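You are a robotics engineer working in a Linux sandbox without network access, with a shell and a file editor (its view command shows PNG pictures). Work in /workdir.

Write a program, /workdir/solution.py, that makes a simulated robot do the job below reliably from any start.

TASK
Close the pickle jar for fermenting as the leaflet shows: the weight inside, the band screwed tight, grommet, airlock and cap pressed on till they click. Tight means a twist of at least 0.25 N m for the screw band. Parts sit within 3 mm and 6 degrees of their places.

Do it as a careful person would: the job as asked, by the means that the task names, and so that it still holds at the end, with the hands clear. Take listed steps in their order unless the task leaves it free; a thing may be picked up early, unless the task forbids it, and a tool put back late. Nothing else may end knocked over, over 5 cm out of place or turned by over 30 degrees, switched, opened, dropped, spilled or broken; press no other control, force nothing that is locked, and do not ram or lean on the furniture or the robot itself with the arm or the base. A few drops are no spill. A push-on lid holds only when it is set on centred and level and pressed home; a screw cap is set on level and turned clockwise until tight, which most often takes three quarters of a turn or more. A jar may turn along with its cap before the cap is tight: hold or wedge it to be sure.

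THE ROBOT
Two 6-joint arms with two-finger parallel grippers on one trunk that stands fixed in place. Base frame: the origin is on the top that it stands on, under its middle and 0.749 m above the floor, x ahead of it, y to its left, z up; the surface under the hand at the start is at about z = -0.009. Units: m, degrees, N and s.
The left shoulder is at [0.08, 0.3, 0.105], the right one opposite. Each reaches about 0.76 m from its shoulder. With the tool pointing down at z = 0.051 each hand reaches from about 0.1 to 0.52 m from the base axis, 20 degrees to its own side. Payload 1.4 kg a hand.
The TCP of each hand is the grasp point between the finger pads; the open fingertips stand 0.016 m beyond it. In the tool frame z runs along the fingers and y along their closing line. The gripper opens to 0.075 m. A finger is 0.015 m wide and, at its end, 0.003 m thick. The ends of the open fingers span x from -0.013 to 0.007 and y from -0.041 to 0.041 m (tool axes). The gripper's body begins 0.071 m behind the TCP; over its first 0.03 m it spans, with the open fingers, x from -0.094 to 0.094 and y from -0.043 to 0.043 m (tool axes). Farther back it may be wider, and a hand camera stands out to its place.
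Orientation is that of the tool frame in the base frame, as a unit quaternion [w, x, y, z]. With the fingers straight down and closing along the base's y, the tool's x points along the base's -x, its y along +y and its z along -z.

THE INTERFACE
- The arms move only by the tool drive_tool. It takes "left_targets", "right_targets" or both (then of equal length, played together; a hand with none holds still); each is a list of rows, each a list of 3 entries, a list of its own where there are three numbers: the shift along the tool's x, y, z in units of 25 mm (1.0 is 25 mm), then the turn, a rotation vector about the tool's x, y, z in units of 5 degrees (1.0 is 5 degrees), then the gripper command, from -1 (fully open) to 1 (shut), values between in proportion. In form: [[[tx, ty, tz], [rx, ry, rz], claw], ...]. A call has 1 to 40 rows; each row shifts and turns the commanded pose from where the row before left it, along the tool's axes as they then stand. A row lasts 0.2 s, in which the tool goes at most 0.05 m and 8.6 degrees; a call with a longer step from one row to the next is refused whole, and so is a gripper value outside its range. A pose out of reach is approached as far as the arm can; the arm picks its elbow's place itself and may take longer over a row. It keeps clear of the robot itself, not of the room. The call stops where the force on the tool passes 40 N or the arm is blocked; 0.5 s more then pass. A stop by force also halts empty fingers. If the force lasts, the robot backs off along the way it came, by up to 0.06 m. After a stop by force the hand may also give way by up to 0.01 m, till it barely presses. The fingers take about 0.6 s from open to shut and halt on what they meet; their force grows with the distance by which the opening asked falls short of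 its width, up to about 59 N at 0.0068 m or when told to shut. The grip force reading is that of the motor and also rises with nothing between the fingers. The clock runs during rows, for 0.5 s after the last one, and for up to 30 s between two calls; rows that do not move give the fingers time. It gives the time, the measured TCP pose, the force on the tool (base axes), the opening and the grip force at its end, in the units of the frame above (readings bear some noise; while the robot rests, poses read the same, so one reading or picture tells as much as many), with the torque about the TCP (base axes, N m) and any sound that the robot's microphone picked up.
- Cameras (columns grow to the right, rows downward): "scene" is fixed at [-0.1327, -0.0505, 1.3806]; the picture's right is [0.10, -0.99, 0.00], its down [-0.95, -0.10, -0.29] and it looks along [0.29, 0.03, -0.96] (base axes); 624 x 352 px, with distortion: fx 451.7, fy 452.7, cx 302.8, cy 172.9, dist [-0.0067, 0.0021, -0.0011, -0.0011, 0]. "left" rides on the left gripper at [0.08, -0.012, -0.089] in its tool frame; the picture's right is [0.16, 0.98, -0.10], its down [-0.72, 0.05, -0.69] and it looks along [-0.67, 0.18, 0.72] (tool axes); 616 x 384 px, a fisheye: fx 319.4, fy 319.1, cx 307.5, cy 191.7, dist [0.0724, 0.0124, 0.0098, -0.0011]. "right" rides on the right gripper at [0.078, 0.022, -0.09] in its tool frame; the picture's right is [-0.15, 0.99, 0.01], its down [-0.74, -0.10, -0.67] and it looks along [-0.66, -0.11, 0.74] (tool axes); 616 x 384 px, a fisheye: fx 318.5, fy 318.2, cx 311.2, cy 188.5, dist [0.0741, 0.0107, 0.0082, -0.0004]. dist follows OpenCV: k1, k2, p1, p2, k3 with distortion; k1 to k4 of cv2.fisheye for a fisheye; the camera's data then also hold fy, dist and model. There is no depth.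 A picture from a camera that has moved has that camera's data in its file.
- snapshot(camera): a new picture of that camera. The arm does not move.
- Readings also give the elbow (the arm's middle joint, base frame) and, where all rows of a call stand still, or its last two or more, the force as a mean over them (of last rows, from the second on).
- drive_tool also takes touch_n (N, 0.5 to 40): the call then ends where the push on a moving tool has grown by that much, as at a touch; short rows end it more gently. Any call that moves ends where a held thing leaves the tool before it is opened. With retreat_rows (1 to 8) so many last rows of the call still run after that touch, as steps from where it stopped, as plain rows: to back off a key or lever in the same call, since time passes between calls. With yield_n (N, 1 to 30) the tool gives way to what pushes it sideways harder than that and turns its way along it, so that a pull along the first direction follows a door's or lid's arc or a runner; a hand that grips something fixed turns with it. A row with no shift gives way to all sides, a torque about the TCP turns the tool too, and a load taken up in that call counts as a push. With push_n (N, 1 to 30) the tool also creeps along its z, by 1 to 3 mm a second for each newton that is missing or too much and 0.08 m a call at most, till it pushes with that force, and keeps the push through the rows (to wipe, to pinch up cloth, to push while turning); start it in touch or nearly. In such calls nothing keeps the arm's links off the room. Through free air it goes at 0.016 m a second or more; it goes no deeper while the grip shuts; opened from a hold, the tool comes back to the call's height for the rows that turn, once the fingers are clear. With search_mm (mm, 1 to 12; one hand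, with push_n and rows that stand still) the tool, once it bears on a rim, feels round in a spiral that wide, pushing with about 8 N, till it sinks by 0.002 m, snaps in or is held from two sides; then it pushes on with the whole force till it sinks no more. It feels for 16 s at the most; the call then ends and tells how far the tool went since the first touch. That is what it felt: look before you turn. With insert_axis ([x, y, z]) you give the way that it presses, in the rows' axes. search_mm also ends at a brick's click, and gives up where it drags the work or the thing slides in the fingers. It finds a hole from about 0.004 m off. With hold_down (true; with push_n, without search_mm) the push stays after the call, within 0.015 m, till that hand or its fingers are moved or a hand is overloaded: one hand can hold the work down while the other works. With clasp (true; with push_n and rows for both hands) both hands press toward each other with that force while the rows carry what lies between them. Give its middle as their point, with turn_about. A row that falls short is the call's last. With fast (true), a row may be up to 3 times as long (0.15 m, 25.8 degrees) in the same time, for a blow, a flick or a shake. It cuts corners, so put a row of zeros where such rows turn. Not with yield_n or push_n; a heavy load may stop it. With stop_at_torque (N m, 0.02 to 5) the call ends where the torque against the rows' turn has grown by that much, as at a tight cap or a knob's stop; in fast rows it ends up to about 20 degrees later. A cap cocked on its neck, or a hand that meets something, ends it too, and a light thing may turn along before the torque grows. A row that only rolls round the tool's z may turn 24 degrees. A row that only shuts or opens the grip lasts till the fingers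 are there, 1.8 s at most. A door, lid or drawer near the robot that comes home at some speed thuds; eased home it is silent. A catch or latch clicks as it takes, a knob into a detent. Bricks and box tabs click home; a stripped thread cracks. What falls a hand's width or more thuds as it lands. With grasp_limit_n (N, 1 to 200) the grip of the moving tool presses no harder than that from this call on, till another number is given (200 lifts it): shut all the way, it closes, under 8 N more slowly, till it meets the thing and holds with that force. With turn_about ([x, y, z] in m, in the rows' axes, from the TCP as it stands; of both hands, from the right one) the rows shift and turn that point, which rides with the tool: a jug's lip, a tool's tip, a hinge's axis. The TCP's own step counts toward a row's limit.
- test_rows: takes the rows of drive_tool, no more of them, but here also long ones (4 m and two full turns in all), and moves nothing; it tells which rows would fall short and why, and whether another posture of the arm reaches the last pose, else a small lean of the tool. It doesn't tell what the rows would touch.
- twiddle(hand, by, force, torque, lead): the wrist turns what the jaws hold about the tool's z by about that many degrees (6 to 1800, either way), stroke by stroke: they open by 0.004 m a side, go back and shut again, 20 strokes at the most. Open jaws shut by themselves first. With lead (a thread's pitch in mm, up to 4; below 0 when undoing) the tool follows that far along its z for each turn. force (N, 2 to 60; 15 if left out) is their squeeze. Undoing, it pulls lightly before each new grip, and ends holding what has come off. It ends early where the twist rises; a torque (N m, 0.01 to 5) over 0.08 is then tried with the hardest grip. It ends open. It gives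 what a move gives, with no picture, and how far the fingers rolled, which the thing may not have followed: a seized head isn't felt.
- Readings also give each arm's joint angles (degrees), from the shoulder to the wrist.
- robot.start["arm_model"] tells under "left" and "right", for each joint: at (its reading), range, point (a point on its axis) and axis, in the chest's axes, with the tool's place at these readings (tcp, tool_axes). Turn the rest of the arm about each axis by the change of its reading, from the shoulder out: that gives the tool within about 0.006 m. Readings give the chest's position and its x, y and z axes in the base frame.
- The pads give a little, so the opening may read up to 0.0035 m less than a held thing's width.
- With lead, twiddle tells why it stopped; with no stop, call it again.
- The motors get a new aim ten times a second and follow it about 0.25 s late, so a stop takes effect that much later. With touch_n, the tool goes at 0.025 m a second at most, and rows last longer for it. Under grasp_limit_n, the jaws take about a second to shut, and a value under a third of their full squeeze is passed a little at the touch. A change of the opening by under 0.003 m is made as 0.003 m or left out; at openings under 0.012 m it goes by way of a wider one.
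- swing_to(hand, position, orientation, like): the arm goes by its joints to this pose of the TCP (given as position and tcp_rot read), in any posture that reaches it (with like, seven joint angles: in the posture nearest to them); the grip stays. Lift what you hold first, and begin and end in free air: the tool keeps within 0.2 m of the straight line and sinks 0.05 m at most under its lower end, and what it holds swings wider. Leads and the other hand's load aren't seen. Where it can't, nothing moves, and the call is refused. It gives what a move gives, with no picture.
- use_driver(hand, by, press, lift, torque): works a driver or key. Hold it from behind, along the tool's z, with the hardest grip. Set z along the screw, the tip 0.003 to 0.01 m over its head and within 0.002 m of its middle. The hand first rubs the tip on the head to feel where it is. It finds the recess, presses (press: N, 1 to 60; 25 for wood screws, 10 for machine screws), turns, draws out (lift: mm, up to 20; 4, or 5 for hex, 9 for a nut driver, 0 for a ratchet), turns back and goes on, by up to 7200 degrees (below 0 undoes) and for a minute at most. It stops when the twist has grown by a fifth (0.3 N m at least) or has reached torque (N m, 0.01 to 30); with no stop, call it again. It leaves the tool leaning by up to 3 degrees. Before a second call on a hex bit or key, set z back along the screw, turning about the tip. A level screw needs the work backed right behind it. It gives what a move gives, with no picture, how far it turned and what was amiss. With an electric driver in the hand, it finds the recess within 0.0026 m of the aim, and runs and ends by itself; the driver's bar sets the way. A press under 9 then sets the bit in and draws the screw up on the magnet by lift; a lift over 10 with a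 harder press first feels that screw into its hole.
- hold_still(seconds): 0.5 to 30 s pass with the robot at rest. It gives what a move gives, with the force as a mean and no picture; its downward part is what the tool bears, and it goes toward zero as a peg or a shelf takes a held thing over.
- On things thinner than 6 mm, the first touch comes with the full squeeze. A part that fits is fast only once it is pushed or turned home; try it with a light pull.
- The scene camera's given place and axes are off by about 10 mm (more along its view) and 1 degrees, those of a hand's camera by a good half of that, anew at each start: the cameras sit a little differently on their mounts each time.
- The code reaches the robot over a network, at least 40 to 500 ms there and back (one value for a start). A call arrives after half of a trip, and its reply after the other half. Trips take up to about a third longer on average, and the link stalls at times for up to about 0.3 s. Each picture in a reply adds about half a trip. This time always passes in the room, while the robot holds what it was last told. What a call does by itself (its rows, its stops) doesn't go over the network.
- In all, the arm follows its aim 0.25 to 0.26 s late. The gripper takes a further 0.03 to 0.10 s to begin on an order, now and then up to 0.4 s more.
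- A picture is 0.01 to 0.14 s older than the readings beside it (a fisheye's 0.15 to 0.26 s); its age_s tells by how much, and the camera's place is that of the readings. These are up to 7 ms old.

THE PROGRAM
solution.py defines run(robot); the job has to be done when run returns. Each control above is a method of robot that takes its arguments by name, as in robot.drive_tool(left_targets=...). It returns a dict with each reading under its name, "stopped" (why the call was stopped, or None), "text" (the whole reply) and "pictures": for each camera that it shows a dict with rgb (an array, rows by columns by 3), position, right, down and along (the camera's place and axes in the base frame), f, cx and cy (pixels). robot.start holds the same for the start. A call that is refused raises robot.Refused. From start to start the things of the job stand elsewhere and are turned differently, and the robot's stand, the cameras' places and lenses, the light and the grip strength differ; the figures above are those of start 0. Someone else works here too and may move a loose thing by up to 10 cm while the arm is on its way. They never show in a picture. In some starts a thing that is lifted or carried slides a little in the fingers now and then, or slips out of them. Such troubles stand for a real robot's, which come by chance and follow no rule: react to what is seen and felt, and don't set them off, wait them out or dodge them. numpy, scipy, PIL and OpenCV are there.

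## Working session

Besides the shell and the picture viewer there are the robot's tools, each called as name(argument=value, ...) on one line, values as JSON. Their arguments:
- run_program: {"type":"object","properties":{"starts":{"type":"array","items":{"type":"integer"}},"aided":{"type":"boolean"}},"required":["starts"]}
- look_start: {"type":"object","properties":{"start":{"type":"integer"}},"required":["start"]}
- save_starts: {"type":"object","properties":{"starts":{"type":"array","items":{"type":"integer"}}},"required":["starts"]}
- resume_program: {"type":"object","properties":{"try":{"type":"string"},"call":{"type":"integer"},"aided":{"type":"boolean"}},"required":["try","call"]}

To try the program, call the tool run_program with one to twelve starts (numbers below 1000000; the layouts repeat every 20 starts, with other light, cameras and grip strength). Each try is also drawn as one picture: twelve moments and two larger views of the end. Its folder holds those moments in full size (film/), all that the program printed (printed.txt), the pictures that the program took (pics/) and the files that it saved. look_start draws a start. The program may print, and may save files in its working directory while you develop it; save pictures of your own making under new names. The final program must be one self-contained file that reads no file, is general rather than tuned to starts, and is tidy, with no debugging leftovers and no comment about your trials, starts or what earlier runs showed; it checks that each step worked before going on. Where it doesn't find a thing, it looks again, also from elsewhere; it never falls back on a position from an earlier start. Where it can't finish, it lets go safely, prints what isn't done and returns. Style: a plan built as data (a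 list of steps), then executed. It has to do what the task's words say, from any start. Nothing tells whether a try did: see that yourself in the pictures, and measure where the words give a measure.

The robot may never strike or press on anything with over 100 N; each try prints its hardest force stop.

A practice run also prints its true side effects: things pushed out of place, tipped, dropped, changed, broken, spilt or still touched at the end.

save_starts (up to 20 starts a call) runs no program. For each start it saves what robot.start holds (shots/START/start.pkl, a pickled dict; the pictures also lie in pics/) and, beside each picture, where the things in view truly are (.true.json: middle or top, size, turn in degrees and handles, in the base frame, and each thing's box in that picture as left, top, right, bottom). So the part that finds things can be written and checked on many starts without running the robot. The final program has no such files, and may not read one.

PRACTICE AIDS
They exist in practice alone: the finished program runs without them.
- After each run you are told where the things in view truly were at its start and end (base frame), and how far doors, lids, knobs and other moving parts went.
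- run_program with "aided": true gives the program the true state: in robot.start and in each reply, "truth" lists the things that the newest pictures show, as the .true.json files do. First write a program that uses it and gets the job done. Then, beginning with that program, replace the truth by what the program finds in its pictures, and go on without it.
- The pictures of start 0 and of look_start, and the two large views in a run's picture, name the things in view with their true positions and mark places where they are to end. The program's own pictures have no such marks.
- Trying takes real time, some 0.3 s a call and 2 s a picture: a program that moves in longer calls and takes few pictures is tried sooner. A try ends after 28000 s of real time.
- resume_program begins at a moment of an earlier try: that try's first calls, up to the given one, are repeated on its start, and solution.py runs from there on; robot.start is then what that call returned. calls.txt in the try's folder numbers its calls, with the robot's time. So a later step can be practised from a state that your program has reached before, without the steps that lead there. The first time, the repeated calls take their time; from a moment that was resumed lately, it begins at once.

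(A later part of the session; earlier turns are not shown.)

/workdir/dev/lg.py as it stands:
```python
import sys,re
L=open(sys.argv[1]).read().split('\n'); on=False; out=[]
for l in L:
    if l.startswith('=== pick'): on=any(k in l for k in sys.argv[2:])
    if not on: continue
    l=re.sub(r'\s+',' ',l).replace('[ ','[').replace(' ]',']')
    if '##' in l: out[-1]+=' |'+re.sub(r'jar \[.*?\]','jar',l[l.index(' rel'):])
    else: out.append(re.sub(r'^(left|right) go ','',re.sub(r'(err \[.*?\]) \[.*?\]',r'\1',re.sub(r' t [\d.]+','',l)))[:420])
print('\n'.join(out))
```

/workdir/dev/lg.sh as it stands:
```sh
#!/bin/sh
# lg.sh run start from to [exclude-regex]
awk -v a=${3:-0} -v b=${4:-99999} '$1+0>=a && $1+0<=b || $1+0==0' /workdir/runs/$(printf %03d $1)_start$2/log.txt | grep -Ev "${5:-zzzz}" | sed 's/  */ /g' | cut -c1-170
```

View /workdir/runs/016_start1/film.png

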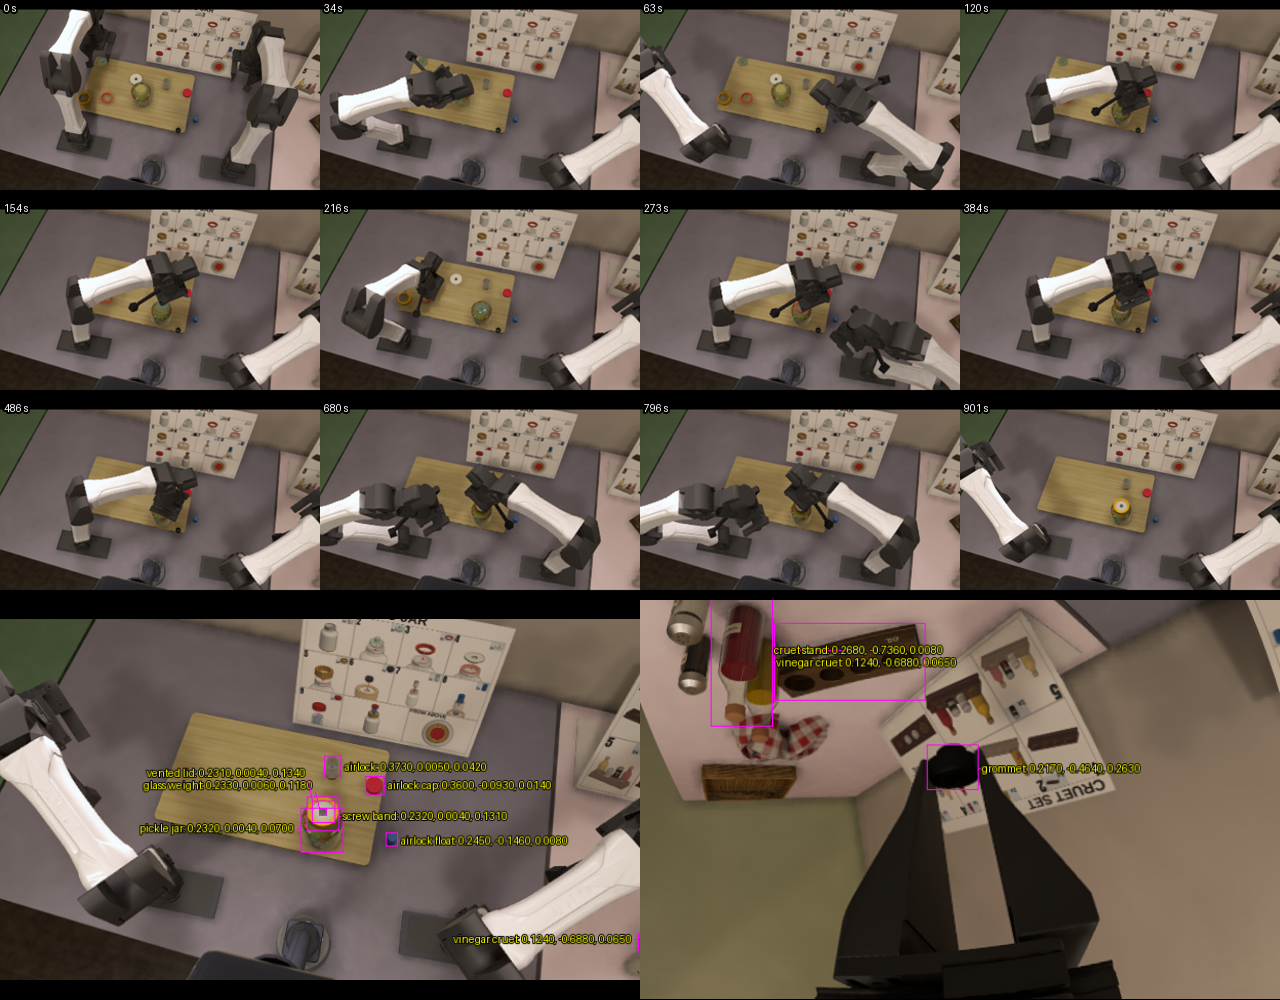

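```bash
cd /workdir/dev && grep -n "===" ../runs/016_start1/log.txt; ./lg.sh 16 1 0 9999 | awk '/press the grommet/{f=1} f' | head -120
```

```text
25:  27 === stand the jar where both hands reach it t=70.1
56:  48 === lay the weight into the jar t=126.8
122:  90 === lay the sealing ring on the rim t=199.6
198: 135 === lay the lid on the ring t=277.2
268: 179 === screw the band tight t=354.9
417: 298 === press the grommet into the lid t=609.0
 298 === press the grommet into the lid t=609.0
 298 present
 298 take
 298 grip left cost inf q(-71 57 -68 5 -11 108) pitch 12
 298 grip right cost 3.5 q(59 102 -124 44 1 -1) pitch 22
 299 l n25 (216 464 280) e(0.4 0.6 0.2) F(1 1 -1) Mz0.05 w74.9 T(183 -79 15) t0
 300 r n9 (178 -100 73) e(-0.6 1.9 1.2) F(-1 -1 0) Mz-0.06 w41.9 T(183 -79 15) t0
 301 note grommet True s0.48 (191 -77 14) t1.1 T(183 -79 15) t0
 301 grip right cost 4.5 q(60 104 -126 46 0 0) pitch 24
 302 r n6 (183 -85 39) e(-1.6 2.2 1.3) F(1 0 1) Mz0.02 w41.9 T(183 -79 15) t0
 303 r n3 (185 -86 39) e(-0.8 3.3 2.3) F(0 2 1) Mz-0.02 w41.9 T(183 -79 15) t0
 304 r n3 (184 -87 37) e(-1.1 3.3 1.6) F(0 1 0) Mz0.04 w41.9 T(183 -79 15) t0
 305 r n4 (186 -84 31) e(-1.3 3.7 2.0) F(1 0 1) Mz0.01 w41.9 T(183 -79 15) t0
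 306 r n2 (187 -83 30) e(-0.4 3.9 1.9) F(0 0 0) Mz0.00 w16.2 T(183 -78 16) t0
 307 r n5 (187 -83 43) e(0.1 3.8 0.4) F(-0 1 -3) Mz0.00 w16.2 T(183 -78 28) t0
 308 r n4 (187 -83 60) e(-0.3 4.2 1.4) F(-1 -1 -2) Mz0.01 w16.2 T(183 -77 45) t0
 309 sight check_hold ['r'] r11 s0.16 d(-0.1 1.9 1.3) ax(0.6 2.5) sd(1.9 2.4 1.8)
 309 hold grommet (0.4 0.0 -0.1) ax(-23.4 0.1)
 310 r n12 (237 -4 189) e(0.9 0.5 2.0) F(-2 -2 -3) Mz-0.04 w16.2 me(0.9 0.5 33.1) t0.2 T(2 0 34) t2
 311 sight check_hold ['r'] r11 s0.19 d(0.1 2.1 1.1) ax(2.2 3.2) sd(1.9 2.3 1.9)
 311 hold grommet (0.4 0.0 -0.1) ax(-23.4 0.1)
 311 sight sight_seat ['r'] r31 s0.56 d(-1.5 -0.5 2.0) ax(0.0 0.1) sd(0.6 0.8 1.3)
 311 SEAT grommet own mid(2.4 1.1 31.1) t0.2 T(2 0 34) t2
 312 r n4 (235 -3 177) e(1.1 2.1 2.9) F(0 1 -0) Mz-0.02 w20.1 me(1.0 2.1 20.9) t0.3 T(1 0 22) t2
 313 l n20 (133 146 229) e(-0.9 0.3 1.0) F(-0 -0 2) Mz-0.02 w74.9 T(1 0 21) t2
 313 watch left True q(-64 127 -95 -0 2 -4) d0.31
 314 r n3 (235 -3 171) e(0.7 2.0 2.6) F(1 1 2) Mz0.01 w20.5 me(0.6 2.0 15.6) t0.4 T(1 0 17) t2
 315 r n3 (234 -5 168) e(0.7 1.5 1.4) F(2 3 2) Mz-0.03 w20.5 me(0.1 -0.1 12.3) t0.3 T(0 -2 13) t2
 316 sight check_hold ['r'] r11 s0.30 d(2.1 2.6 -0.5) ax(0.2 -0.3) sd(1.8 2.3 1.8)
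 316 hold grommet (-0.1 -0.1 -1.1) ax(-23.4 0.1)
 316 sight sight_seat ['r'] r31 s0.55 d(-1.3 0.3 2.6) ax(0.0 0.4) sd(0.6 0.8 1.2)
 316 SEAT grommet own mid(1.5 -0.4 10.9) t0.3 T(0 -2 13) t2
 317 sight sight_seat ['l'] r31 s0.52 d(3.6 -3.8 -1.0) ax(-0.1 -0.0) sd(1.6 2.2 1.5)
 317 sight sight_seat ['l'] r11 s0.23 d(-0.6 -0.6 0.3) ax(0.2 -0.2) sd(4.3 5.8 3.0)
 317 SEAT grommet side mid(-0.4 -0.7 13.8) t0.3 T(0 -2 13) t2
 318 r n3 (234 -4 168) e(0.7 0.7 2.1) F(-1 -2 -1) Mz-0.04 w20.5 me(0.2 -0.9 13.1) t0.3 T(1 -1 13) t2
 319 sight check_hold ['r'] r11 s0.35 d(2.4 2.9 -1.3) ax(0.0 -0.3) sd(1.7 2.3 1.8)
 319 hold grommet (-0.4 -0.2 -1.6) ax(-23.4 0.1)
 319 sight sight_seat ['r'] r31 s0.53 d(-1.2 -0.7 2.1) ax(-0.1 0.4) sd(0.6 0.8 1.2)
 319 SEAT grommet own mid(1.5 -0.2 11.5) t0.3 T(1 -1 13) t2
 320 sight sight_seat ['l'] r31 s0.53 d(3.7 -5.0 -0.4) ax(0.1 -0.1) sd(1.6 2.1 1.5)
 320 sight sight_seat ['l'] r11 s0.23 d(-0.9 1.3 -4.3) ax(0.1 -0.2) sd(4.3 5.8 2.9)
 320 SEAT grommet side mid(-0.6 0.4 9.4) t0.3 T(1 -1 13) t2
 321 r n3 (233 -3 165) e(0.3 1.8 3.1) F(1 -0 1) Mz0.01 w20.5 me(-0.3 0.2 11.0) t0.3 T(0 0 10) t2
 322 r n3 (234 -4 163) e(0.6 1.1 2.1) F(1 1 1) Mz-0.03 w20.5 me(0.2 -0.7 9.3) t0.3 T(0 -1 9) t2
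 323 r n3 (234 -2 164) e(1.1 2.4 1.8) F(-1 -3 -2) Mz-0.02 w20.5 me(0.5 1.2 9.5) t0.2 T(0 1 9) t2
 324 r n3 (233 -3 163) e(0.7 2.5 0.7) F(2 1 0) Mz0.01 w20.5 me(-0.3 0.3 8.8) t0.1 T(0 0 8) t2
 324 lower (5, 0.001)
 325 r n3 (233 -4 161) e(0.2 1.9 1.5) F(1 0 1) Mz-0.03 w20.5 me(-0.5 -0.6 7.3) t0.1 T(-1 -1 7) t2
 326 r n3 (233 -4 160) e(-0.3 1.7 2.0) F(1 2 2) Mz0.00 w20.5 me(-0.8 -0.4 5.8) t0.1 T(-1 -1 5) t2
 327 r n3 (233 -4 158) e(0.8 2.2 2.3) F(2 3 3) Mz0.05 w20.5 me(0.2 -0.9 3.8) t0.1 T(-1 -1 3) t2
 328 r n3 (234 -4 158) e(2.2 3.4 4.2) F(-1 -0 3) Mz-0.01 w20.5 me(0.4 -1.0 3.3) t0.1 T(-1 -1 3) t2
 329 r n3 (233 -4 157) e(1.8 3.2 6.2) F(1 1 9) Mz0.04 w20.5 me(-0.5 -0.9 3.2) t0.0 T(-1 -1 3) t2
 329 LOWERED 3.2 T(-1 -1 3) t2
 330 r n2 (232 -4 157) e(1.5 3.5 6.1) F(1 1 9) Mz0.00 w19.8 me(-0.8 -0.6 3.1) t0.1 T(-1 -1 3) t2
 330 lower (30, 0.008)
 331 r n3 (233 -4 158) e(0.0 0.3 3.4) F(-1 -2 4) Mz0.02 w19.8 me(-0.3 -0.6 3.5) t0.1 T(-1 -1 3) t2
 332 r n3 (233 -4 157) e(-0.5 0.1 5.1) F(1 0 9) Mz0.00 w19.8 me(-0.6 -0.4 3.2) t0.0 T(-1 -1 3) t2
 333 r n3 (233 -4 157) e(3.1 5.0 7.9) F(0 1 12) Mz0.00 w19.8 me(-0.3 -1.0 2.8) t0.3 T(-1 -1 3) t1
 334 r n3 (233 -4 156) e(4.8 8.6 10.0) F(0 -1 15) Mz0.02 w19.8 me(-0.7 -0.9 2.1) t0.6 T(-1 -1 3) t1
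 335 r n3 (232 -4 156) e(6.8 12.3 12.4) F(0 -1 18) Mz-0.02 w19.8 me(-0.9 -1.0 1.7) t0.6 T(-1 -1 3) t1
 336 r n3 (232 -4 155) e(8.8 15.6 14.1) F(-0 -3 19) Mz-0.03 w19.8 me(-1.0 -1.1 0.8) t0.5 T(-1 -1 3) t1
 337 r n3 (232 -4 153) e(10.1 17.8 14.7) F(-0 -2 21) Mz0.09 w19.8 me(-0.9 -1.0 -0.9) t0.6 T(-1 -1 3) t0
 338 r n3 (232 -5 152) e(11.0 18.7 15.9) F(-1 -1 20) Mz0.00 w19.8 me(-0.9 -1.5 -1.9) t0.6 T(-1 -1 3) t0
 339 r n3 (232 -5 150) e(10.3 17.9 15.8) F(-0 -1 23) Mz0.00 w19.8 me(-1.4 -2.1 -4.1) t0.5 T(-1 -1 3) t0
 340 r n3 (231 -6 150) e(11.6 19.9 17.6) F(-0 -2 26) Mz0.06 w19.8 me(-1.7 -2.8 -4.6) t0.6 T(-1 0 3) t1
 341 r n3 (231 -7 149) e(13.8 22.8 19.4) F(-1 -3 29) Mz0.02 w19.8 me(-1.7 -3.6 -5.2) t0.5 T(-1 0 3) t1
 342 r n3 (232 -8 148) e(16.7 26.7 21.3) F(-2 -3 32) Mz0.00 w19.8 me(-1.5 -4.3 -5.8) t0.6 T(-1 0 3) t1
 343 ! drive_tool {'stopped': 'stopped in row 3 (right hand): the force on the tool passed its limit at 40 N (the readings are from after the stop); the commanded pose is
 343 r n3 (233 -4 156) e(0.0 0.0 0.0) F(0 -1 40) Mz-0.04 w19.8 me(0.1 -0.3 2.2) t2.7 T(0 0 3) t1
 343 LOWERED 1.8 T(0 0 3) t1
 344 ! drive_tool {'stops so far': '1, the hardest at 40 N'}
 344 r n3 (233 -4 157) e(0.0 -0.0 -3.4) F(-2 -3 6) Mz-0.02 w19.8 me(0.1 -0.4 3.1) t2.1 T(0 0 3) t1
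 345 ! drive_tool {'stops so far': '1, the hardest at 40 N'}
 345 r n3 (234 -4 157) e(-0.1 -1.3 -3.5) F(-2 -4 8) Mz-0.04 w19.8 me(0.5 -0.6 2.6) t0.6 T(0 0 3) t2
 346 ! drive_tool {'stops so far': '1, the hardest at 40 N'}
 346 r n3 (234 -4 157) e(0.1 -2.4 -5.8) F(-1 -1 6) Mz-0.02 w19.8 me(0.7 -0.9 3.1) t1.0 T(0 0 3) t3
 347 ! drive_tool {'stops so far': '1, the hardest at 40 N'}
 347 r n3 (233 -3 158) e(-0.3 -3.1 -7.7) F(-1 -1 1) Mz-0.01 w19.8 me(0.1 -0.3 3.7) t0.9 T(0 0 3) t3
 348 ! drive_tool {'stops so far': '1, the hardest at 40 N'}
 348 r n3 (234 -4 158) e(-0.2 -4.2 -9.3) F(2 3 2) Mz-0.01 w19.8 me(0.5 -0.6 4.1) t0.3 T(0 0 3) t2
 348 lower (5, 0.001)
 349 ! drive_tool {'stops so far': '1, the hardest at 40 N'}
 349 r n3 (234 -4 158) e(-0.4 -5.2 -7.5) F(2 2 6) Mz-0.01 w19.8 me(0.2 -0.4 3.6) t0.3 T(0 0 3) t2
 350 ! drive_tool {'stops so far': '1, the hardest at 40 N'}
 350 r n3 (233 -3 157) e(-1.3 -5.5 -5.8) F(1 1 9) Mz-0.01 w19.8 me(-0.5 0.1 3.3) t0.3 T(0 0 3) t2
 351 ! drive_tool {'stops so far': '1, the hardest at 40 N'}
 351 r n3 (234 -4 157) e(1.8 -2.0 -3.3) F(-0 -2 8) Mz-0.01 w19.8 me(0.3 -0.4 2.7) t0.4 T(0 0 3) t1
 352 ! drive_tool {'stops so far': '1, the hardest at 40 N'}
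 352 r n3 (233 -3 156) e(0.8 -3.9 -2.1) F(-3 -5 12) Mz-0.01 w19.8 me(0.1 -0.3 2.1) t0.2 T(0 0 3) t2
 352 LOWERED 2.1 T(0 0 3) t2
 353 ! drive_tool {'stops so far': '1, the hardest at 40 N'}
 353 r n2 (233 -3 156) e(0.8 -3.8 -2.1) F(-3 -5 12) Mz0.00 w19.8 me(0.1 -0.2 2.1) t0.2 T(0 0 3) t2
 353 lower (30, 0.008)
 354 ! drive_tool {'stops so far': '1, the hardest at 40 N'}
 354 r n3 (232 -3 158) e(-1.8 -6.2 -5.8) F(-1 -2 7) Mz-0.01 w19.8 me(-0.8 0.3 3.4) t0.3 T(0 0 3) t2
 355 ! drive_tool {'stops so far': '1, the hardest at 40 N'}
 355 r n3 (233 -3 157) e(-1.9 -6.8 -4.3) F(0 -0 11) Mz-0.02 w19.8 me(-0.1 0.1 2.9) t0.2 T(0 0 3) t2
 356 ! drive_tool {'stops so far': '1, the hardest at 40 N'}
 356 r n3 (233 -4 156) e(1.1 -2.0 -1.4) F(-1 -2 12) Mz0.00 w19.8 me(-0.2 -0.3 2.3) t0.2 T(0 0 3) t1
 357 ! drive_tool {'stops so far': '1, the hardest at 40 N'}
 357 r n3 (234 -4 156) e(2.2 -1.4 0.5) F(-1 -1 17) Mz-0.02 w19.8 me(0.3 -0.7 1.9) t0.3 T(0 0 3) t1
 358 ! drive_tool {'stops so far': '1, the hardest at 40 N'}
 358 r n3 (234 -4 156) e(5.3 4.1 3.4) F(-2 -3 18) Mz0.00 w19.8 me(0.2 -0.5 1.4) t0.3 T(0 0 3) t1
 359 ! drive_tool {'stops so far': '1, the hardest at 40 N'}
 359 r n3 (234 -4 153) e(6.5 5.8 3.1) F(-2 -3 20) Mz0.00 w19.8 me(0.4 -0.6 -1.3) t0.3 T(0 0 3) t1
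 360 ! drive_tool {'stops so far': '1, the hardest at 40 N'}
 360 r n3 (233 -3 152) e(7.0 7.6 4.7) F(-1 -3 20) Mz0.00 w19.8 me(0.0 -0.1 -2.0) t0.5 T(0 0 3) t1
 361 ! drive_tool {'stops so far': '1, the hardest at 40 N'}
 361 r n3 (233 -5 151) e(6.7 6.6 5.3) F(-2 -2 23) Mz-0.01 w19.8 me(-0.5 -1.5 -3.5) t0.4 T(0 -1 3) t0
 362 ! drive_tool {'stops so far': '1, the hardest at 40 N'}
 362 r n3 (231 -5 150) e(7.4 10.0 7.0) F(-0 -3 24) Mz0.03 w19.8 me(-1.8 -1.4 -4.5) t0.4 T(0 -1 3) t0
 363 ! drive_tool {'stops so far': '1, the hardest at 40 N'}
 363 r n3 (232 -5 149) e(9.0 11.3 8.9) F(-1 -2 29) Mz0.03 w19.8 me(-1.4 -2.0 -4.9) t0.7 T(0 -1 3) t1
 364 ! drive_tool {'stops so far': '1, the hardest at 40 N'}
 364 r n3 (232 -7 149) e(12.2 15.5 11.3) F(-1 -2 32) Mz0.03 w19.8 me(-1.4 -3.1 -5.4) t0.6 T(0 -1 3) t1
 365 ! drive_tool {'stops so far': '1, the hardest at 40 N'}
 365 r n3 (231 -7 148) e(13.3 19.0 13.3) F(-1 -2 35) Mz0.01 w19.8 me(-2.3 -3.2 -5.9) t0.8 T(0 -1 3) t1
 366 ! drive_tool {'stopped': 'stopped in row 3 (right hand): the force on the tool passed its limit at 40 N (the readings are from after the stop); the commanded pose is
 366 r n3 (233 -3 156) e(0.0 0.0 0.0) F(-1 -3 39) Mz-0.01 w19.8 me(0.4 0.4 2.1) t2.7 T(0 -1 3) t1
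```

```bash
cd /workdir/dev && ls ../runs/007_start1; python lg.py ../runs/007_start1/log.txt grommet 2>/dev/null | cut -c1-260 | head -60; echo; python lg.py ../runs/007_start3/log.txt grommet 2>/dev/null | cut -c1-260 | head -60
```

```text
calls.txt
film
film.png
log.pkl
log.txt
pics
printed.txt
solution.py
=== pick grommet right
[0.186 -0.087 0.209] err [-0.6 -0.7 -0.1] F [-0.9 -1.3 -2.1] M [-0.02 0. 0.01] w 0.0449 0.1 
[0.184 -0.085 0.031] err [-0.5 -0.1 0.7] F [0. -0.7 1.8] M [-0.02 0. 0.03] w 0.0449 0.1 
[0.185 -0.085 0.03] err [-0.3 0. 0.1] F [-0.5 0.6 0.5] M [0. 0. 0.] w 0.0152 15.4  | rel [-78. -122.] foot -124 tilt 0 yaw 115.0 jar 0 70.0 
[0.184 -0.085 0.061] err [-0.2 0. -0.5] F [0.5 -0.4 -3.2] M [0.01 -0.06 -0.05] w 0.0149 16.6  | rel [-78. -122.] foot -93 tilt 0 yaw 115.0 jar 0 70.0 
[0.233 -0.019 0.25] err [-0.6 0.3 0.3] F [1.7 0.7 1.9] M [-0.07 -0.03 -0.02] w 0.0145 16.0 
[0.263 0.034 0.187] err [-0.4 -0.4 1.1] F [-0.6 0.3 0.3] M [0. 0.02 -0.08] w 0.0145 15.5 
[0.262 0.034 0.174] err [-0.6 0. 0.9] F [-2.8 -4.2 -3.1] M [0.04 -0.02 0.] w 0.0188 24.6  | rel [-2. -1.] foot 18 tilt 1 yaw 113.0 jar 0 70.0 
[0.236 0.172 0.111] err [-2.2 -0.5 -3.2] F [0.7 0.2 2.2] M [0.03 0.03 -0.06] w 0.0726 0.0  | rel [-2. -2.] foot 17 tilt 0 yaw 113.0 jar 0 70.0 
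[0.264 0.036 0.168] err [-1.8 -1.3 1.7] F [0. 0.8 1.7] M [-0.04 0.04 0.] w 0.0201 23.2  | rel [-2. -1.] foot 13 tilt 0 yaw 113.0 jar 0 70.0 
[0.266 0.036 0.168] err [-1.4 -2. 0.4] F [-2.6 -3.5 -2.3] M [-0.04 0.02 -0.06] w 0.0201 22.8  | rel [0. -1.] foot 11 tilt 0 yaw 113.0 jar 0 70.0 
[0.266 0.037 0.168] err [-0.5 -1.4 0.8] F [-2.3 -4.4 -2.7] M [0.01 0. -0.02] w 0.0201 23.4  | rel [1. 1.] foot 11 tilt 0 yaw 113.0 jar 0 70.0 
[0.265 0.036 0.168] err [0. -0.7 0.9] F [1.3 1.8 1.9] M [0.02 -0.01 -0.01] w 0.0201 22.3  | rel [1. 1.] foot 11 tilt 0 yaw 113.0 jar 0 70.0 
[0.264 0.036 0.168] err [-0.6 -0.4 -1.1] F [-0.2 0.8 -1.6] M [-0.04 -0.01 -0.03] w 0.0201 22.8  | rel [0. 0.] foot 9 tilt 0 yaw 113.0 jar 0 70.0 
[0.264 0.036 0.165] err [-0.4 -1. 0.1] F [2.3 3.6 2.9] M [-0.03 0.03 -0.01] w 0.0201 22.6  | rel [0. -1.] foot 7 tilt 0 yaw 113.0 jar 0 70.0 
[0.264 0.036 0.162] err [-0.4 -0.1 -0.1] F [1.2 2.5 1.2] M [-0.03 0.04 -0.01] w 0.0201 22.5  | rel [0. 0.] foot 5 tilt 0 yaw 113.0 jar 0 70.0 
[0.264 0.036 0.159] err [-0.3 -0.9 0.] F [2. 4.5 4.4] M [-0.04 0.04 -0.02] w 0.0201 23.0  | rel [0. -1.] foot 2 tilt 0 yaw 113.0 jar 0 70.0 
[0.264 0.036 0.156] err [-0.2 -0.8 2.5] F [1.6 2.8 7.2] M [-0.02 0.06 -0.03] w 0.0201 22.7  | rel [0. 0.] foot 1 tilt 0 yaw 113.0 jar 0 70.0 
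[0.264 0.036 0.153] err [-0.4 -0.5 4.9] F [1.4 2.2 11.4] M [-0.05 0.04 -0.04] w 0.0201 22.5  | rel [0. 0.] foot 1 tilt 1 yaw 113.0 jar 0 70.0 
[0.264 0.036 0.153] err [-0.3 0. 3.5] F [-1.4 -3.6 10.] M [0.01 -0.03 0.04] w 0.0201 22.8 {'the right tool went since the first touch': [-0.0002, 0.0005, -0.0002]} | rel [0. 1.] foot 1 tilt 2 yaw 114.0 jar 0 70.0 
[0.264 0.036 0.153] err [0.8 -0.3 3.1] F [-1.7 -1.9 10.1] M [-0.1 -0.07 -0.01] w 0.0317 0.0  | rel [0. 1.] foot 2 tilt 0 yaw 109.0 jar 0 70.0 
[0.264 0.036 0.178] err [-2.4 -2. -4.9] F [-0.7 -0.9 -1.4] M [0.01 -0.04 0.] w 0.0323 0.0 
[0.248 0.009 0.179] err [-1.1 -0.5 -4.2] F [2.6 4.5 2.2] M [-0.02 0. 0.02] w 0.0323 0.0  | rel [-1. 1.] foot 2 tilt 0 yaw 109.0 jar 0 70.0 
[0.277 0.338 0.27] err [-0.9 -0.2 -4.7] F [-1. -1. -3.] M [0.01 -0.05 0.01] w 0.0726 0.0 
[0.171 -0.11 0.27] err [-2.9 -0.3 -2.8] F [1.1 0.7 2.4] M [0.09 0. -0.03] w 0.0323 0.0 
[0.277 -0.338 0.27] err [-2.9 -3.3 -3.4] F [-0.6 1.4 -1.2] M [-0.02 0.04 -0.06] w 0.0323 0.1 

=== pick grommet right
[0.204 -0.009 0.218] err [2.5 -0.6 4.1] F [-1.5 -3.7 -3.2] M [-0.02 0.01 -0.02] w 0.045 0.1 
[0.203 -0.008 0.04] err [2.6 0.1 4.8] F [-2.7 -1.1 0.] M [-0.04 0.05 -0.01] w 0.045 0.1 
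[0.199 -0.009 0.035] err [4.5 1.2 4.4] F [-0.7 0.1 -0.9] M [0.02 -0.01 -0.01] w 0.0139 16.0  | rel [-16. -112.] foot -125 tilt 1 yaw -173.0 jar 0 -126.0 
[0.203 -0.008 0.07] err [3.8 1. 3.2] F [-0.9 1.6 -1.5] M [0.06 -0.05 -0.01] w 0.0137 16.4  | rel [-14. -111.] foot -92 tilt 0 yaw -173.0 jar 0 -126.0 
[0.196 0.046 0.261] err [3.6 1.1 5.8] F [-0.9 -3.2 -3.9] M [0.05 -0.01 0.03] w 0.0137 16.2 
[0.221 0.102 0.197] err [4.1 -0.6 4.8] F [-2.6 -4.7 -3.4] M [-0.01 -0.01 -0.01] w 0.0137 16.0 
[0.221 0.102 0.183] err [4.5 0.9 5.2] F [-3.7 -6.1 -3.6] M [0.08 0. 0.02] w 0.016 30.4  | rel [4. 0.] foot 20 tilt 1 yaw -168.0 jar 0 -126.0 
[0.189 0.2 0.125] err [13.7 14.9 26.1] F [1.7 1.5 1.7] M [0.03 0.09 -0.07] w 0.0726 0.0 {'left hand out of reach, approached as far as the arm can': "row 6 (row 6: the arm would meet the robot's body; short by 0.033 m and 7.0 degrees)"} | rel [4. -1.] foot 17 
[0.218 0.103 0.177] err [4.7 -1.4 3.1] F [2. 2.5 1.1] M [-0.04 0.04 0.07] w 0.0201 23.5  | rel [2. -2.] foot 12 tilt 0 yaw -168.0 jar 0 -126.0 
[0.216 0.105 0.177] err [4. -1.6 2.9] F [0.6 -1.9 -2.2] M [-0.01 0.02 0.01] w 0.0201 23.7  | rel [0. -1.] foot 12 tilt 0 yaw -168.0 jar 0 -126.0 
[0.216 0.105 0.177] err [4.5 -0.8 4.4] F [-2. -4.7 -3.4] M [-0.01 0.02 0.08] w 0.0201 24.3  | rel [0. 0.] foot 14 tilt 1 yaw -168.0 jar 0 -126.0 
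[0.216 0.105 0.174] err [4.3 -1.3 2.2] F [3.1 6.1 2.9] M [-0.09 0.03 0.01] w 0.0201 23.2  | rel [0. 0.] foot 8 tilt 0 yaw -168.0 jar 0 -126.0 
[0.216 0.105 0.171] err [4.2 -0.8 2.7] F [2.4 3.4 3.1] M [-0.06 0.02 0.07] w 0.0201 23.9  | rel [0. 1.] foot 6 tilt 0 yaw -168.0 jar 0 -126.0 
[0.216 0.105 0.168] err [4.5 -1. 3.5] F [2.2 3.8 2.9] M [-0.06 0.05 0.04] w 0.0201 23.5  | rel [0. 0.] foot 3 tilt 0 yaw -168.0 jar 0 -126.0 
[0.216 0.105 0.165] err [4.3 -0.6 3.9] F [2.7 5.8 4.5] M [-0.02 0.04 0.04] w 0.0201 24.0  | rel [0. 1.] foot 1 tilt 0 yaw -168.0 jar 0 -126.0 
[0.216 0.105 0.162] err [4.2 -0.7 6.4] F [1.9 3.5 7.9] M [-0.11 0.04 0.05] w 0.0201 23.8  | rel [0. 1.] foot 1 tilt 0 yaw -168.0 jar 0 -126.0 
[0.216 0.105 0.159] err [4.1 -0.7 8.7] F [1.9 2.7 10.5] M [-0.15 0.04 0.03] w 0.0201 23.8  | rel [0. 1.] foot 0 tilt 1 yaw -168.0 jar 0 -126.0 
[0.216 0.105 0.159] err [4.6 -1.3 8.1] F [1.1 3.7 8.4] M [-0.13 0.05 0.03] w 0.0201 23.9 {'stopped': 'stopped in row 10 (right hand): it sank and bears again, or is held from two sides; the commanded pose is now the measured one', 'the right tool went since th
[0.221 0.104 0.167] err [-0.1 0.6 0.7] F [1.3 2.2 6.3] M [-0.14 0. 0.01] w 0.0321 0.1  | rel [0. 1.] foot 0 tilt 0 yaw -168.0 jar 0 -126.0 
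[0.221 0.104 0.192] err [0.1 -1. -4.8] F [0. 2.2 1.6] M [-0.08 -0.03 -0.01] w 0.0321 0.1 
[0.209 0.076 0.188] err [-0.1 0.6 -2.7] F [2. 4.7 2.8] M [0.02 0.05 -0.03] w 0.0321 0.1  | rel [0. 1.] foot 0 tilt 0 yaw -168.0 jar 0 -126.0 
[0.277 0.338 0.27] err [0.1 -2.6 0.] F [-0.7 -1.2 -2.9] M [0.01 -0.05 0.04] w 0.0726 0.0 
[0.149 -0.099 0.27] err [0.2 3.8 -2.9] F [0.2 1.7 2.1] M [0.04 -0.01 0.] w 0.0321 0.1 
[0.277 -0.338 0.27] err [-1.9 1.8 -2.1] F [0.2 -0.9 -0.9] M [-0.02 0.04 0.03] w 0.0321 0.0 
```

```bash
cd /workdir/dev && ./lg.sh 16 3 0 9999 "stops so far" | awk '/press the grommet/{f=1} f' | head -10;  ./lg.sh 15 3 0 9999 "stops so far|sight" | awk '/press the grommet/{f=1} f' | head -70
```

```text
 335 === press the grommet into the lid t=626.0
 335 present
 335 take
 335 grip left cost 4.6 q(-69 75 -94 31 18 -61) pitch 22
 335 grip right cost 4.6 q(66 95 -119 57 -6 16) pitch 30
 336 r n20 (205 -450 267) e(0.9 -0.3 1.4) F(-1 -0 -1) Mz0.02 w74.9 T(216 -19 18) t0
 337 l n11 (185 -17 77) e(-0.5 -0.2 1.7) F(0 0 2) Mz-0.01 w42.0 T(216 -19 18) t0
 338 note grommet True s0.61 (212 -20 18) t0.6 T(216 -19 18) t0
 338 grip left cost 5.1 q(-68 73 -92 28 18 -68) pitch 20
 339 l n6 (202 -18 42) e(-0.2 1.3 -0.3) F(-0 -1 1) Mz-0.07 w42.0 T(216 -19 18) t0
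```

```bash
cd /workdir/dev && for s in 1 3; do python lg.py ../runs/007_start$s/log.txt airlock cap 2>/dev/null | sed 's/ yaw.*//; s/ M \[[^]]*\]//' | cut -c1-330 | grep -E "===|rel" ; echo; done
```

```text
=== pick airlock right
[0.372 -0.002 0.074] err [-2.6 -1.8 -4.2] F [-1. -1.5 -0.2] w 0.031 25.7  | rel [111. -38.] foot -120 tilt 0
[0.37 -0.003 0.1] err [-2.6 -1.3 -5.9] F [1.2 0.8 -1.4] w 0.031 31.6  | rel [109. -40.] foot -95 tilt 0
[0.263 0.032 0.217] err [-3.5 -1. -2.5] F [-2.7 -4.3 -3.9] w 0.031 31.9  | rel [-4. 0.] foot 25 tilt 1
[0.237 0.172 0.119] err [-0.8 -1.2 -4.3] F [-0.2 -1.2 2.1] w 0.0726 0.1  | rel [-4. 0.] foot 25 tilt 1
[0.266 0.032 0.211] err [-4.7 -2.9 -2.7] F [1. 2.7 2.4] w 0.031 31.8  | rel [-3. -2.] foot 18 tilt 0
[0.269 0.033 0.211] err [-4.8 -3.4 -3.] F [-2.6 -3.8 -3.6] w 0.031 31.6  | rel [0. -1.] foot 18 tilt 0
[0.269 0.034 0.211] err [-3.9 -3.5 -3.2] F [-2.1 -2.5 -2.9] w 0.031 31.5  | rel [1. 0.] foot 18 tilt 0
[0.268 0.034 0.211] err [-3.5 -3.6 -3.6] F [0.9 1.7 1.9] w 0.031 32.0  | rel [1. -1.] foot 18 tilt 0
[0.267 0.035 0.211] err [-3.4 -3.5 -3.4] F [1.8 2.8 2.7] w 0.0307 31.7  | rel [1. 0.] foot 18 tilt 0
[0.267 0.035 0.208] err [-3.7 -3.5 -3.6] F [2. 3.5 2.2] w 0.0307 31.4  | rel [1. -1.] foot 14 tilt 0
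[0.267 0.035 0.205] err [-3.6 -2.9 -3.4] F [2.4 2.3 2.8] w 0.0307 32.0  | rel [1. 0.] foot 12 tilt 0
[0.267 0.035 0.202] err [-4.4 -2.8 -4.3] F [2.3 3.1 2.6] w 0.0307 31.5  | rel [0. 0.] foot 8 tilt 0
[0.267 0.035 0.199] err [-4.1 -2.9 -4.5] F [2.8 4.4 2.4] w 0.0307 31.8  | rel [1. 0.] foot 5 tilt 0
[0.267 0.035 0.196] err [-4.3 -3. -2.8] F [1.8 2.4 4.8] w 0.0307 31.7  | rel [0. 0.] foot 4 tilt 0
[0.267 0.035 0.193] err [-4.1 -2.8 -0.4] F [0.7 1.6 7.3] w 0.0307 31.7  | rel [1. 0.] foot 4 tilt 0
[0.267 0.035 0.19] err [-4. -2.7 1.9] F [-0.4 0. 12.2] w 0.0307 31.5  | rel [1. 1.] foot 3 tilt 1
[0.267 0.035 0.19] err [-3.2 -2.4 -0.1] F [-3.2 -4. 11.5] w 0.0307 30.6 {'the right tool went since the first touch': [0.0, 0.001, -0.0008]} | rel [1. 1.] foot 3 tilt 1
[0.267 0.035 0.19] err [-8. -10.8 -10.1] F [0. 1. 1.8] w 0.0429 0.2  | rel [0. 0.] foot 4 tilt 0
[0.249 0.009 0.216] err [-0.9 -0.4 -0.9] F [-1.5 -2.9 -4.2] w 0.0429 0.1  | rel [0. 0.] foot 4 tilt 0
=== pick airlock float right
[0.247 -0.151 0.028] err [-4.6 -1.6 -0.6] F [2.2 1.8 0.5] w 0.0205 13.5  | rel [-17. -190.] foot -139 tilt 0
[0.242 -0.153 0.057] err [-4.1 -1.6 -0.7] F [0.4 -0.6 -2.1] w 0.0205 13.7  | rel [-22. -193.] foot -110 tilt 0
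[0.263 0.033 0.241] err [-1.4 0.4 -0.4] F [-0.2 -1.6 -2.2] w 0.0205 13.2  | rel [-3. -1.] foot 72 tilt 0
[0.237 0.173 0.165] err [-1.2 0.1 -4.2] F [-0.6 -0.2 -0.8] w 0.0726 0.1  | rel [-3. -1.] foot 72 tilt 0
[0.266 0.033 0.235] err [-2.7 -1.1 -2.7] F [2.5 4.1 4.] w 0.0205 13.3  | rel [-2. -1.] foot 63 tilt 0
[0.267 0.034 0.235] err [-1.7 -0.7 -0.8] F [-2.5 -4.9 -3.7] w 0.0205 13.4  | rel [1. 0.] foot 66 tilt 0
[0.266 0.034 0.235] err [-1. -0.3 -0.6] F [0.7 1.4 1.4] w 0.0205 13.7  | rel [1. 0.] foot 66 tilt 0
[0.266 0.034 0.235] err [-1.2 -0.2 -1.6] F [2.4 4.8 3.5] w 0.0205 13.2  | rel [1. 0.] foot 64 tilt 0
[0.265 0.034 0.235] err [-0.6 -0. -1.6] F [0.2 1.6 0.1] w 0.0205 13.7  | rel [1. 0.] foot 64 tilt 0
[0.265 0.034 0.232] err [-1.8 -1.2 -2.3] F [3.4 5. 5.3] w 0.0205 13.6  | rel [0. -2.] foot 61 tilt 1
[0.265 0.034 0.229] err [-1.2 -1.1 -2.5] F [2.3 3.5 3.] w 0.0205 13.5  | rel [0. -2.] foot 58 tilt 1
[0.265 0.034 0.226] err [-2. -1.4 -2.7] F [2.5 4.2 3.2] w 0.0205 13.7  | rel [0. -2.] foot 54 tilt 1
[0.265 0.034 0.223] err [-1.4 -1. -3.4] F [3.1 3.7 3.3] w 0.0205 13.3  | rel [0. -2.] foot 51 tilt 1
[0.265 0.034 0.22] err [-1.7 -1.2 -2.7] F [2.5 2.7 3.4] w 0.0205 13.3  | rel [0. -2.] foot 48 tilt 1
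[0.265 0.034 0.217] err [-1.8 -1.1 -2.3] F [2.5 3.6 3.] w 0.0205 12.8  | rel [0. -2.] foot 46 tilt 1
[0.265 0.034 0.214] err [-1.1 -0.2 -0.1] F [1.2 1.9 5.6] w 0.0205 13.3  | rel [0. -1.] foot 46 tilt 0
[0.265 0.034 0.211] err [-0.5 1. 2.3] F [1.6 1.2 10.3] w 0.0205 13.5  | rel [1. 1.] foot 46 tilt 1
[0.265 0.034 0.211] err [-0.3 1.4 3.7] F [-0.5 -1.1 -0.4] w 0.0323 0.0  | rel [2. 2.] foot 28 tilt 0
[0.25 0.01 0.233] err [-0.7 0.2 -2.1] F [2.5 3.2 3.] w 0.0323 0.0  | rel [2. 2.] foot 28 tilt 0
=== pick airlock cap right
[0.362 -0.094 0.026] err [-4.7 -3.2 -1.5] F [1.7 0.8 5.7] w 0.0376 21.3  | rel [98. -136.] foot -124 tilt 0
[0.356 -0.098 0.055] err [-4. -1.9 -3.3] F [0.2 0. -2.4] w 0.0376 20.4  | rel [93. -140.] foot -97 tilt 0
[0.263 0.033 0.223] err [-1.4 0.6 -1.4] F [-2.7 -3.7 -4.3] w 0.0376 21.3  | rel [-2. -1.] foot 70 tilt 1
[0.237 0.173 0.165] err [-1.6 -1.6 -3.9] F [1.2 -0.1 1.8] w 0.0726 0.1  | rel [-2. -1.] foot 70 tilt 1
[0.265 0.034 0.217] err [-2. -0.7 -2.7] F [2.6 4.5 4.7] w 0.0376 21.1  | rel [-2. -1.] foot 63 tilt 0
[0.267 0.035 0.217] err [-2.2 -0.1 -1.4] F [-2.5 -2.2 -2.6] w 0.0376 21.3  | rel [-1. 1.] foot 64 tilt 1
[0.267 0.034 0.217] err [-1.5 -0.5 -1.6] F [-1.5 -1.1 0.2] w 0.0376 20.6  | rel [1. -1.] foot 64 tilt 1
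[0.267 0.035 0.217] err [-1.2 -0.9 -1.7] F [-1.3 -1.5 0.] w 0.0376 20.4  | rel [1. -1.] foot 64 tilt 1
[0.266 0.036 0.217] err [-0.9 -1.4 -1.7] F [-0.6 -1. -0.5] w 0.0376 21.2  | rel [1. -1.] foot 64 tilt 1
[0.266 0.036 0.214] err [-1.5 -1.3 -1.3] F [1.3 2. 1.5] w 0.0376 21.6  | rel [1. -1.] foot 61 tilt 0
[0.266 0.036 0.211] err [-1.4 -1.5 -2.8] F [3.4 4.8 3.5] w 0.0376 20.9  | rel [1. -1.] foot 57 tilt 0
[0.266 0.036 0.208] err [-0.6 -1. -1.9] F [2.3 3.9 6.1] w 0.0376 20.9  | rel [1. 0.] foot 55 tilt 0
[0.266 0.036 0.205] err [-0.3 -0.9 0.5] F [1.2 2.7 7.9] w 0.0376 20.9  | rel [1. 0.] foot 55 tilt 1
[0.266 0.036 0.202] err [-0.1 0.4 2.8] F [1.2 2.1 9.4] w 0.0376 20.8  | rel [2. 1.] foot 54 tilt 2
[0.274 0.048 0.2] err [-1.2 -1.3 -0.4] F [0.1 1.8 1.4] w 0.0498 0.0  | rel [0. -1.] foot 53 tilt 0
[0.25 0.01 0.233] err [0.3 -1.2 -1.6] F [1.3 1.5 1.3] w 0.0498 0.0  | rel [0. -1.] foot 53 tilt 0

=== pick airlock right
[0.338 -0.17 0.083] err [-0.5 -1.3 -2.] F [-0.2 0.6 0.1] w 0.0308 25.3  | rel [114. -269.] foot -120 tilt 0
[0.339 -0.171 0.11] err [-1.2 -0.5 -3.5] F [0.2 0.4 -3.2] w 0.0308 25.5  | rel [113. -269.] foot -94 tilt 0
[0.22 0.1 0.229] err [-2.1 0.8 -0.5] F [-1.8 -5.8 -5.4] w 0.0308 26.5  | rel [-1. 0.] foot 24 tilt 0
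[0.189 0.2 0.133] err [10.5 12.6 19.9] F [1.1 1.1 3.8] w 0.0726 0.0 {'left hand out of reach, approached as far as the arm can': "row 6 (row 6: the arm would meet the robot's body; short by 0.026 m and 5.0 degrees)"} | rel [-1. 0.] foot 24 tilt 0
[0.221 0.1 0.223] err [-1.6 -1.1 -3.3] F [0.7 6.1 3.8] w 0.0308 25.6  | rel [-2. -2.] foot 15 tilt 1
[0.223 0.101 0.223] err [-1.6 -2.4 -2.7] F [-2.7 -3.5 -3.2] w 0.0308 25.9  | rel [0. -1.] foot 16 tilt 1
[0.223 0.102 0.223] err [-1.4 -2.8 -3.] F [-2.1 -4.5 -3.] w 0.0308 25.7  | rel [0. -1.] foot 16 tilt 1
[0.223 0.103 0.223] err [-0.7 -1.4 -3.3] F [-2.7 -4.2 -4.2] w 0.0308 25.5  | rel [1. 1.] foot 15 tilt 1
[0.222 0.102 0.223] err [-0.4 -0.7 -4.1] F [0.3 1.5 0.8] w 0.0308 25.6  | rel [0. 1.] foot 14 tilt 1
[0.222 0.102 0.22] err [-0.6 -0.3 -4.7] F [1.8 4.5 3.5] w 0.0308 25.7  | rel [0. 1.] foot 10 tilt 1
[0.222 0.102 0.217] err [-1.3 -1.1 -3.4] F [1.9 4.4 2.3] w 0.0308 25.3  | rel [0. 0.] foot 9 tilt 1
[0.222 0.102 0.214] err [-0.7 -0.7 -3.6] F [2.2 5.9 3.8] w 0.0308 25.4  | rel [0. 1.] foot 6 tilt 1
[0.222 0.102 0.211] err [-1. -0.9 -3.4] F [1.2 4.1 3.2] w 0.0308 26.0  | rel [0. 1.] foot 3 tilt 1
[0.222 0.102 0.208] err [-0.9 -0.8 -2.3] F [0.3 4.5 5.7] w 0.0308 25.6  | rel [0. 1.] foot 2 tilt 1
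[0.222 0.102 0.205] err [-0.5 -0.9 0.4] F [1.4 1.8 7.6] w 0.0308 25.9  | rel [0. 1.] foot 2 tilt 0
[0.222 0.102 0.202] err [-1. -1.1 2.8] F [0.4 0.7 10.8] w 0.0308 25.4  | rel [0. 1.] foot 2 tilt 0
[0.222 0.102 0.202] err [-3.8 -0.2 2.] F [-2.3 -4.5 9.1] w 0.0308 25.3 {'the right tool went since the first touch': [-0.0006, 0.0003, -0.0005]} | rel [0. 1.] foot 1 tilt 1
[0.222 0.102 0.202] err [-6.3 -4.4 -6.4] F [-1.6 -4.2 -2.1] w 0.0428 0.2  | rel [0. 0.] foot 2 tilt 0
[0.209 0.075 0.228] err [0.4 1.8 0.6] F [-0.1 -0.3 -2.8] w 0.0428 0.0  | rel [0. 0.] foot 2 tilt 0
=== pick airlock float right
[0.4 -0.081 0.054] err [-0.5 1.2 0.1] F [0.7 0.9 0.2] w 0.0203 9.1  | rel [176. -178.] foot -124 tilt 0
[0.4 -0.08 0.084] err [-1.4 2.3 -0.7] F [-1. -1.1 -1.6] w 0.0203 9.4  | rel [176. -177.] foot -94 tilt 0
[0.22 0.101 0.253] err [0.1 0.4 3.] F [-2.3 -6.1 -4.8] w 0.0201 8.7  | rel [0. 0.] foot 72 tilt 0
[0.189 0.201 0.179] err [0.4 -1.2 -0.4] F [0.3 -1.3 2.4] w 0.0726 0.0  | rel [1. 0.] foot 72 tilt 0
[0.22 0.101 0.247] err [0.4 -0.3 1.4] F [1.3 2.5 2.9] w 0.0201 8.3  | rel [0. -1.] foot 64 tilt 1
[0.22 0.101 0.247] err [0.5 0.1 3.] F [0.3 -1.6 -0.9] w 0.0201 8.3  | rel [0. 0.] foot 66 tilt 1
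[0.22 0.101 0.244] err [0.3 -0.6 1.1] F [2.1 3.5 4.1] w 0.0201 8.0  | rel [0. 0.] foot 61 tilt 1
[0.22 0.101 0.241] err [0.3 -0.7 0.8] F [1.8 4.5 4.3] w 0.0201 9.0  | rel [0. 0.] foot 57 tilt 1
[0.22 0.101 0.238] err [0.6 -0.9 1.] F [2.6 4.9 3.8] w 0.0201 7.9  | rel [0. -1.] foot 55 tilt 1
[0.22 0.101 0.235] err [0.8 -0.5 1.4] F [1.8 4. 3.5] w 0.0201 8.4  | rel [0. 0.] foot 52 tilt 1
[0.22 0.101 0.232] err [-0.3 -0.4 0.8] F [2.1 4.8 2.9] w 0.0201 8.3  | rel [0. -1.] foot 48 tilt 1
[0.22 0.101 0.229] err [-0.3 -0.2 0.9] F [1.5 4.7 3.] w 0.0201 8.4  | rel [0. 0.] foot 45 tilt 1
[0.22 0.101 0.226] err [0.3 -0.4 1.3] F [2.1 4. 4.1] w 0.0201 7.9  | rel [0. 0.] foot 43 tilt 1
[0.22 0.101 0.223] err [-0.1 0.1 3.1] F [1.8 4.3 4.8] w 0.0201 8.4  | rel [0. 0.] foot 42 tilt 1
[0.22 0.101 0.22] err [-0.3 0.4 5.4] F [1.6 2.7 7.7] w 0.0201 8.5  | rel [0. 0.] foot 42 tilt 0
[0.22 0.101 0.217] err [-0.1 0.4 8.] F [1.4 1.5 9.9] w 0.0201 9.0  | rel [0. 1.] foot 42 tilt 0
[0.22 0.101 0.217] err [0.3 1.3 7.5] F [-0.5 0.7 5.9] w 0.0321 0.1  | rel [0. 1.] foot 26 tilt 3
[0.209 0.076 0.245] err [0.6 0.6 2.3] F [-2.6 -3.5 -3.8] w 0.0321 0.0  | rel [-2. 1.] foot 26 tilt 0
=== pick airlock cap right
[0.287 -0.265 0.036] err [-1.4 -0.6 -0.8] F [-1.6 -1.7 12.4] w 0.0382 21.2  | rel [58. -364.] foot -124 tilt 0
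[0.284 -0.262 0.065] err [-0.1 1.2 -3.1] F [0.5 -0.6 -2.5] w 0.0382 21.2  | rel [56. -359.] foot -99 tilt 0
[0.221 0.102 0.234] err [0.6 0.9 4.6] F [-2.3 -5.8 -4.7] w 0.0378 22.2  | rel [1. -1.] foot 73 tilt 1
[0.189 0.201 0.179] err [0.1 -0.1 -0.6] F [1.1 -0.5 2.4] w 0.0726 0.0  | rel [1. -1.] foot 73 tilt 1
[0.22 0.102 0.228] err [-0.2 -0.1 1.7] F [2.5 5.7 4.4] w 0.0378 22.4  | rel [-1. -1.] foot 64 tilt 0
[0.221 0.103 0.228] err [0.2 -0.6 3.3] F [-0.3 -2.3 -2.9] w 0.0378 22.1  | rel [-1. 0.] foot 66 tilt 1
[0.222 0.103 0.228] err [-0.3 -0.7 3.3] F [-1.8 -3. -3.3] w 0.0378 22.3  | rel [-1. 0.] foot 66 tilt 1
[0.222 0.103 0.228] err [-0. 0.3 3.8] F [-2. -3.8 -3.] w 0.0378 21.9  | rel [0. 1.] foot 67 tilt 1
[0.222 0.102 0.228] err [-0.2 0.1 2.1] F [1.3 3.3 2.8] w 0.0378 22.2  | rel [0. 0.] foot 65 tilt 1
[0.222 0.102 0.225] err [0.5 -0.8 1.8] F [1.6 5.3 3.8] w 0.0378 22.3  | rel [0. -1.] foot 61 tilt 0
[0.222 0.102 0.222] err [0.2 -0.7 2.4] F [1. 3.9 3.2] w 0.0378 22.7  | rel [0. -1.] foot 59 tilt 0
[0.222 0.102 0.219] err [0.1 -0.3 1.5] F [1.9 4.3 3.2] w 0.0378 21.9  | rel [0. -1.] foot 55 tilt 0
[0.222 0.102 0.216] err [0.2 -0.3 2.3] F [2. 5.3 5.3] w 0.0378 22.1  | rel [0. -1.] foot 53 tilt 1
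[0.222 0.102 0.213] err [0.8 0.1 4.7] F [1.4 4.3 6.1] w 0.0378 22.4  | rel [1. 0.] foot 53 tilt 1
[0.222 0.102 0.21] err [1.3 1. 7.2] F [1.1 2.4 8.3] w 0.0378 22.2  | rel [1. 1.] foot 53 tilt 0
[0.222 0.102 0.21] err [-1.1 1.4 5.7] F [-0.9 -3.1 10.2] w 0.0378 21.7 {'the right tool went since the first touch': [-0.0003, 0.0003, -0.0012]} | rel [1. 2.] foot 52 tilt 1
[0.222 0.102 0.21] err [-5.4 -10. -5.7] F [0.3 -0.4 1.2] w 0.05 0.1  | rel [0. 0.] foot 53 tilt 0
[0.209 0.077 0.244] err [0.2 -0.8 -2.7] F [-2.6 -4.3 -5.1] w 0.05 0.2  | rel [0. 0.] foot 53 tilt 0
```

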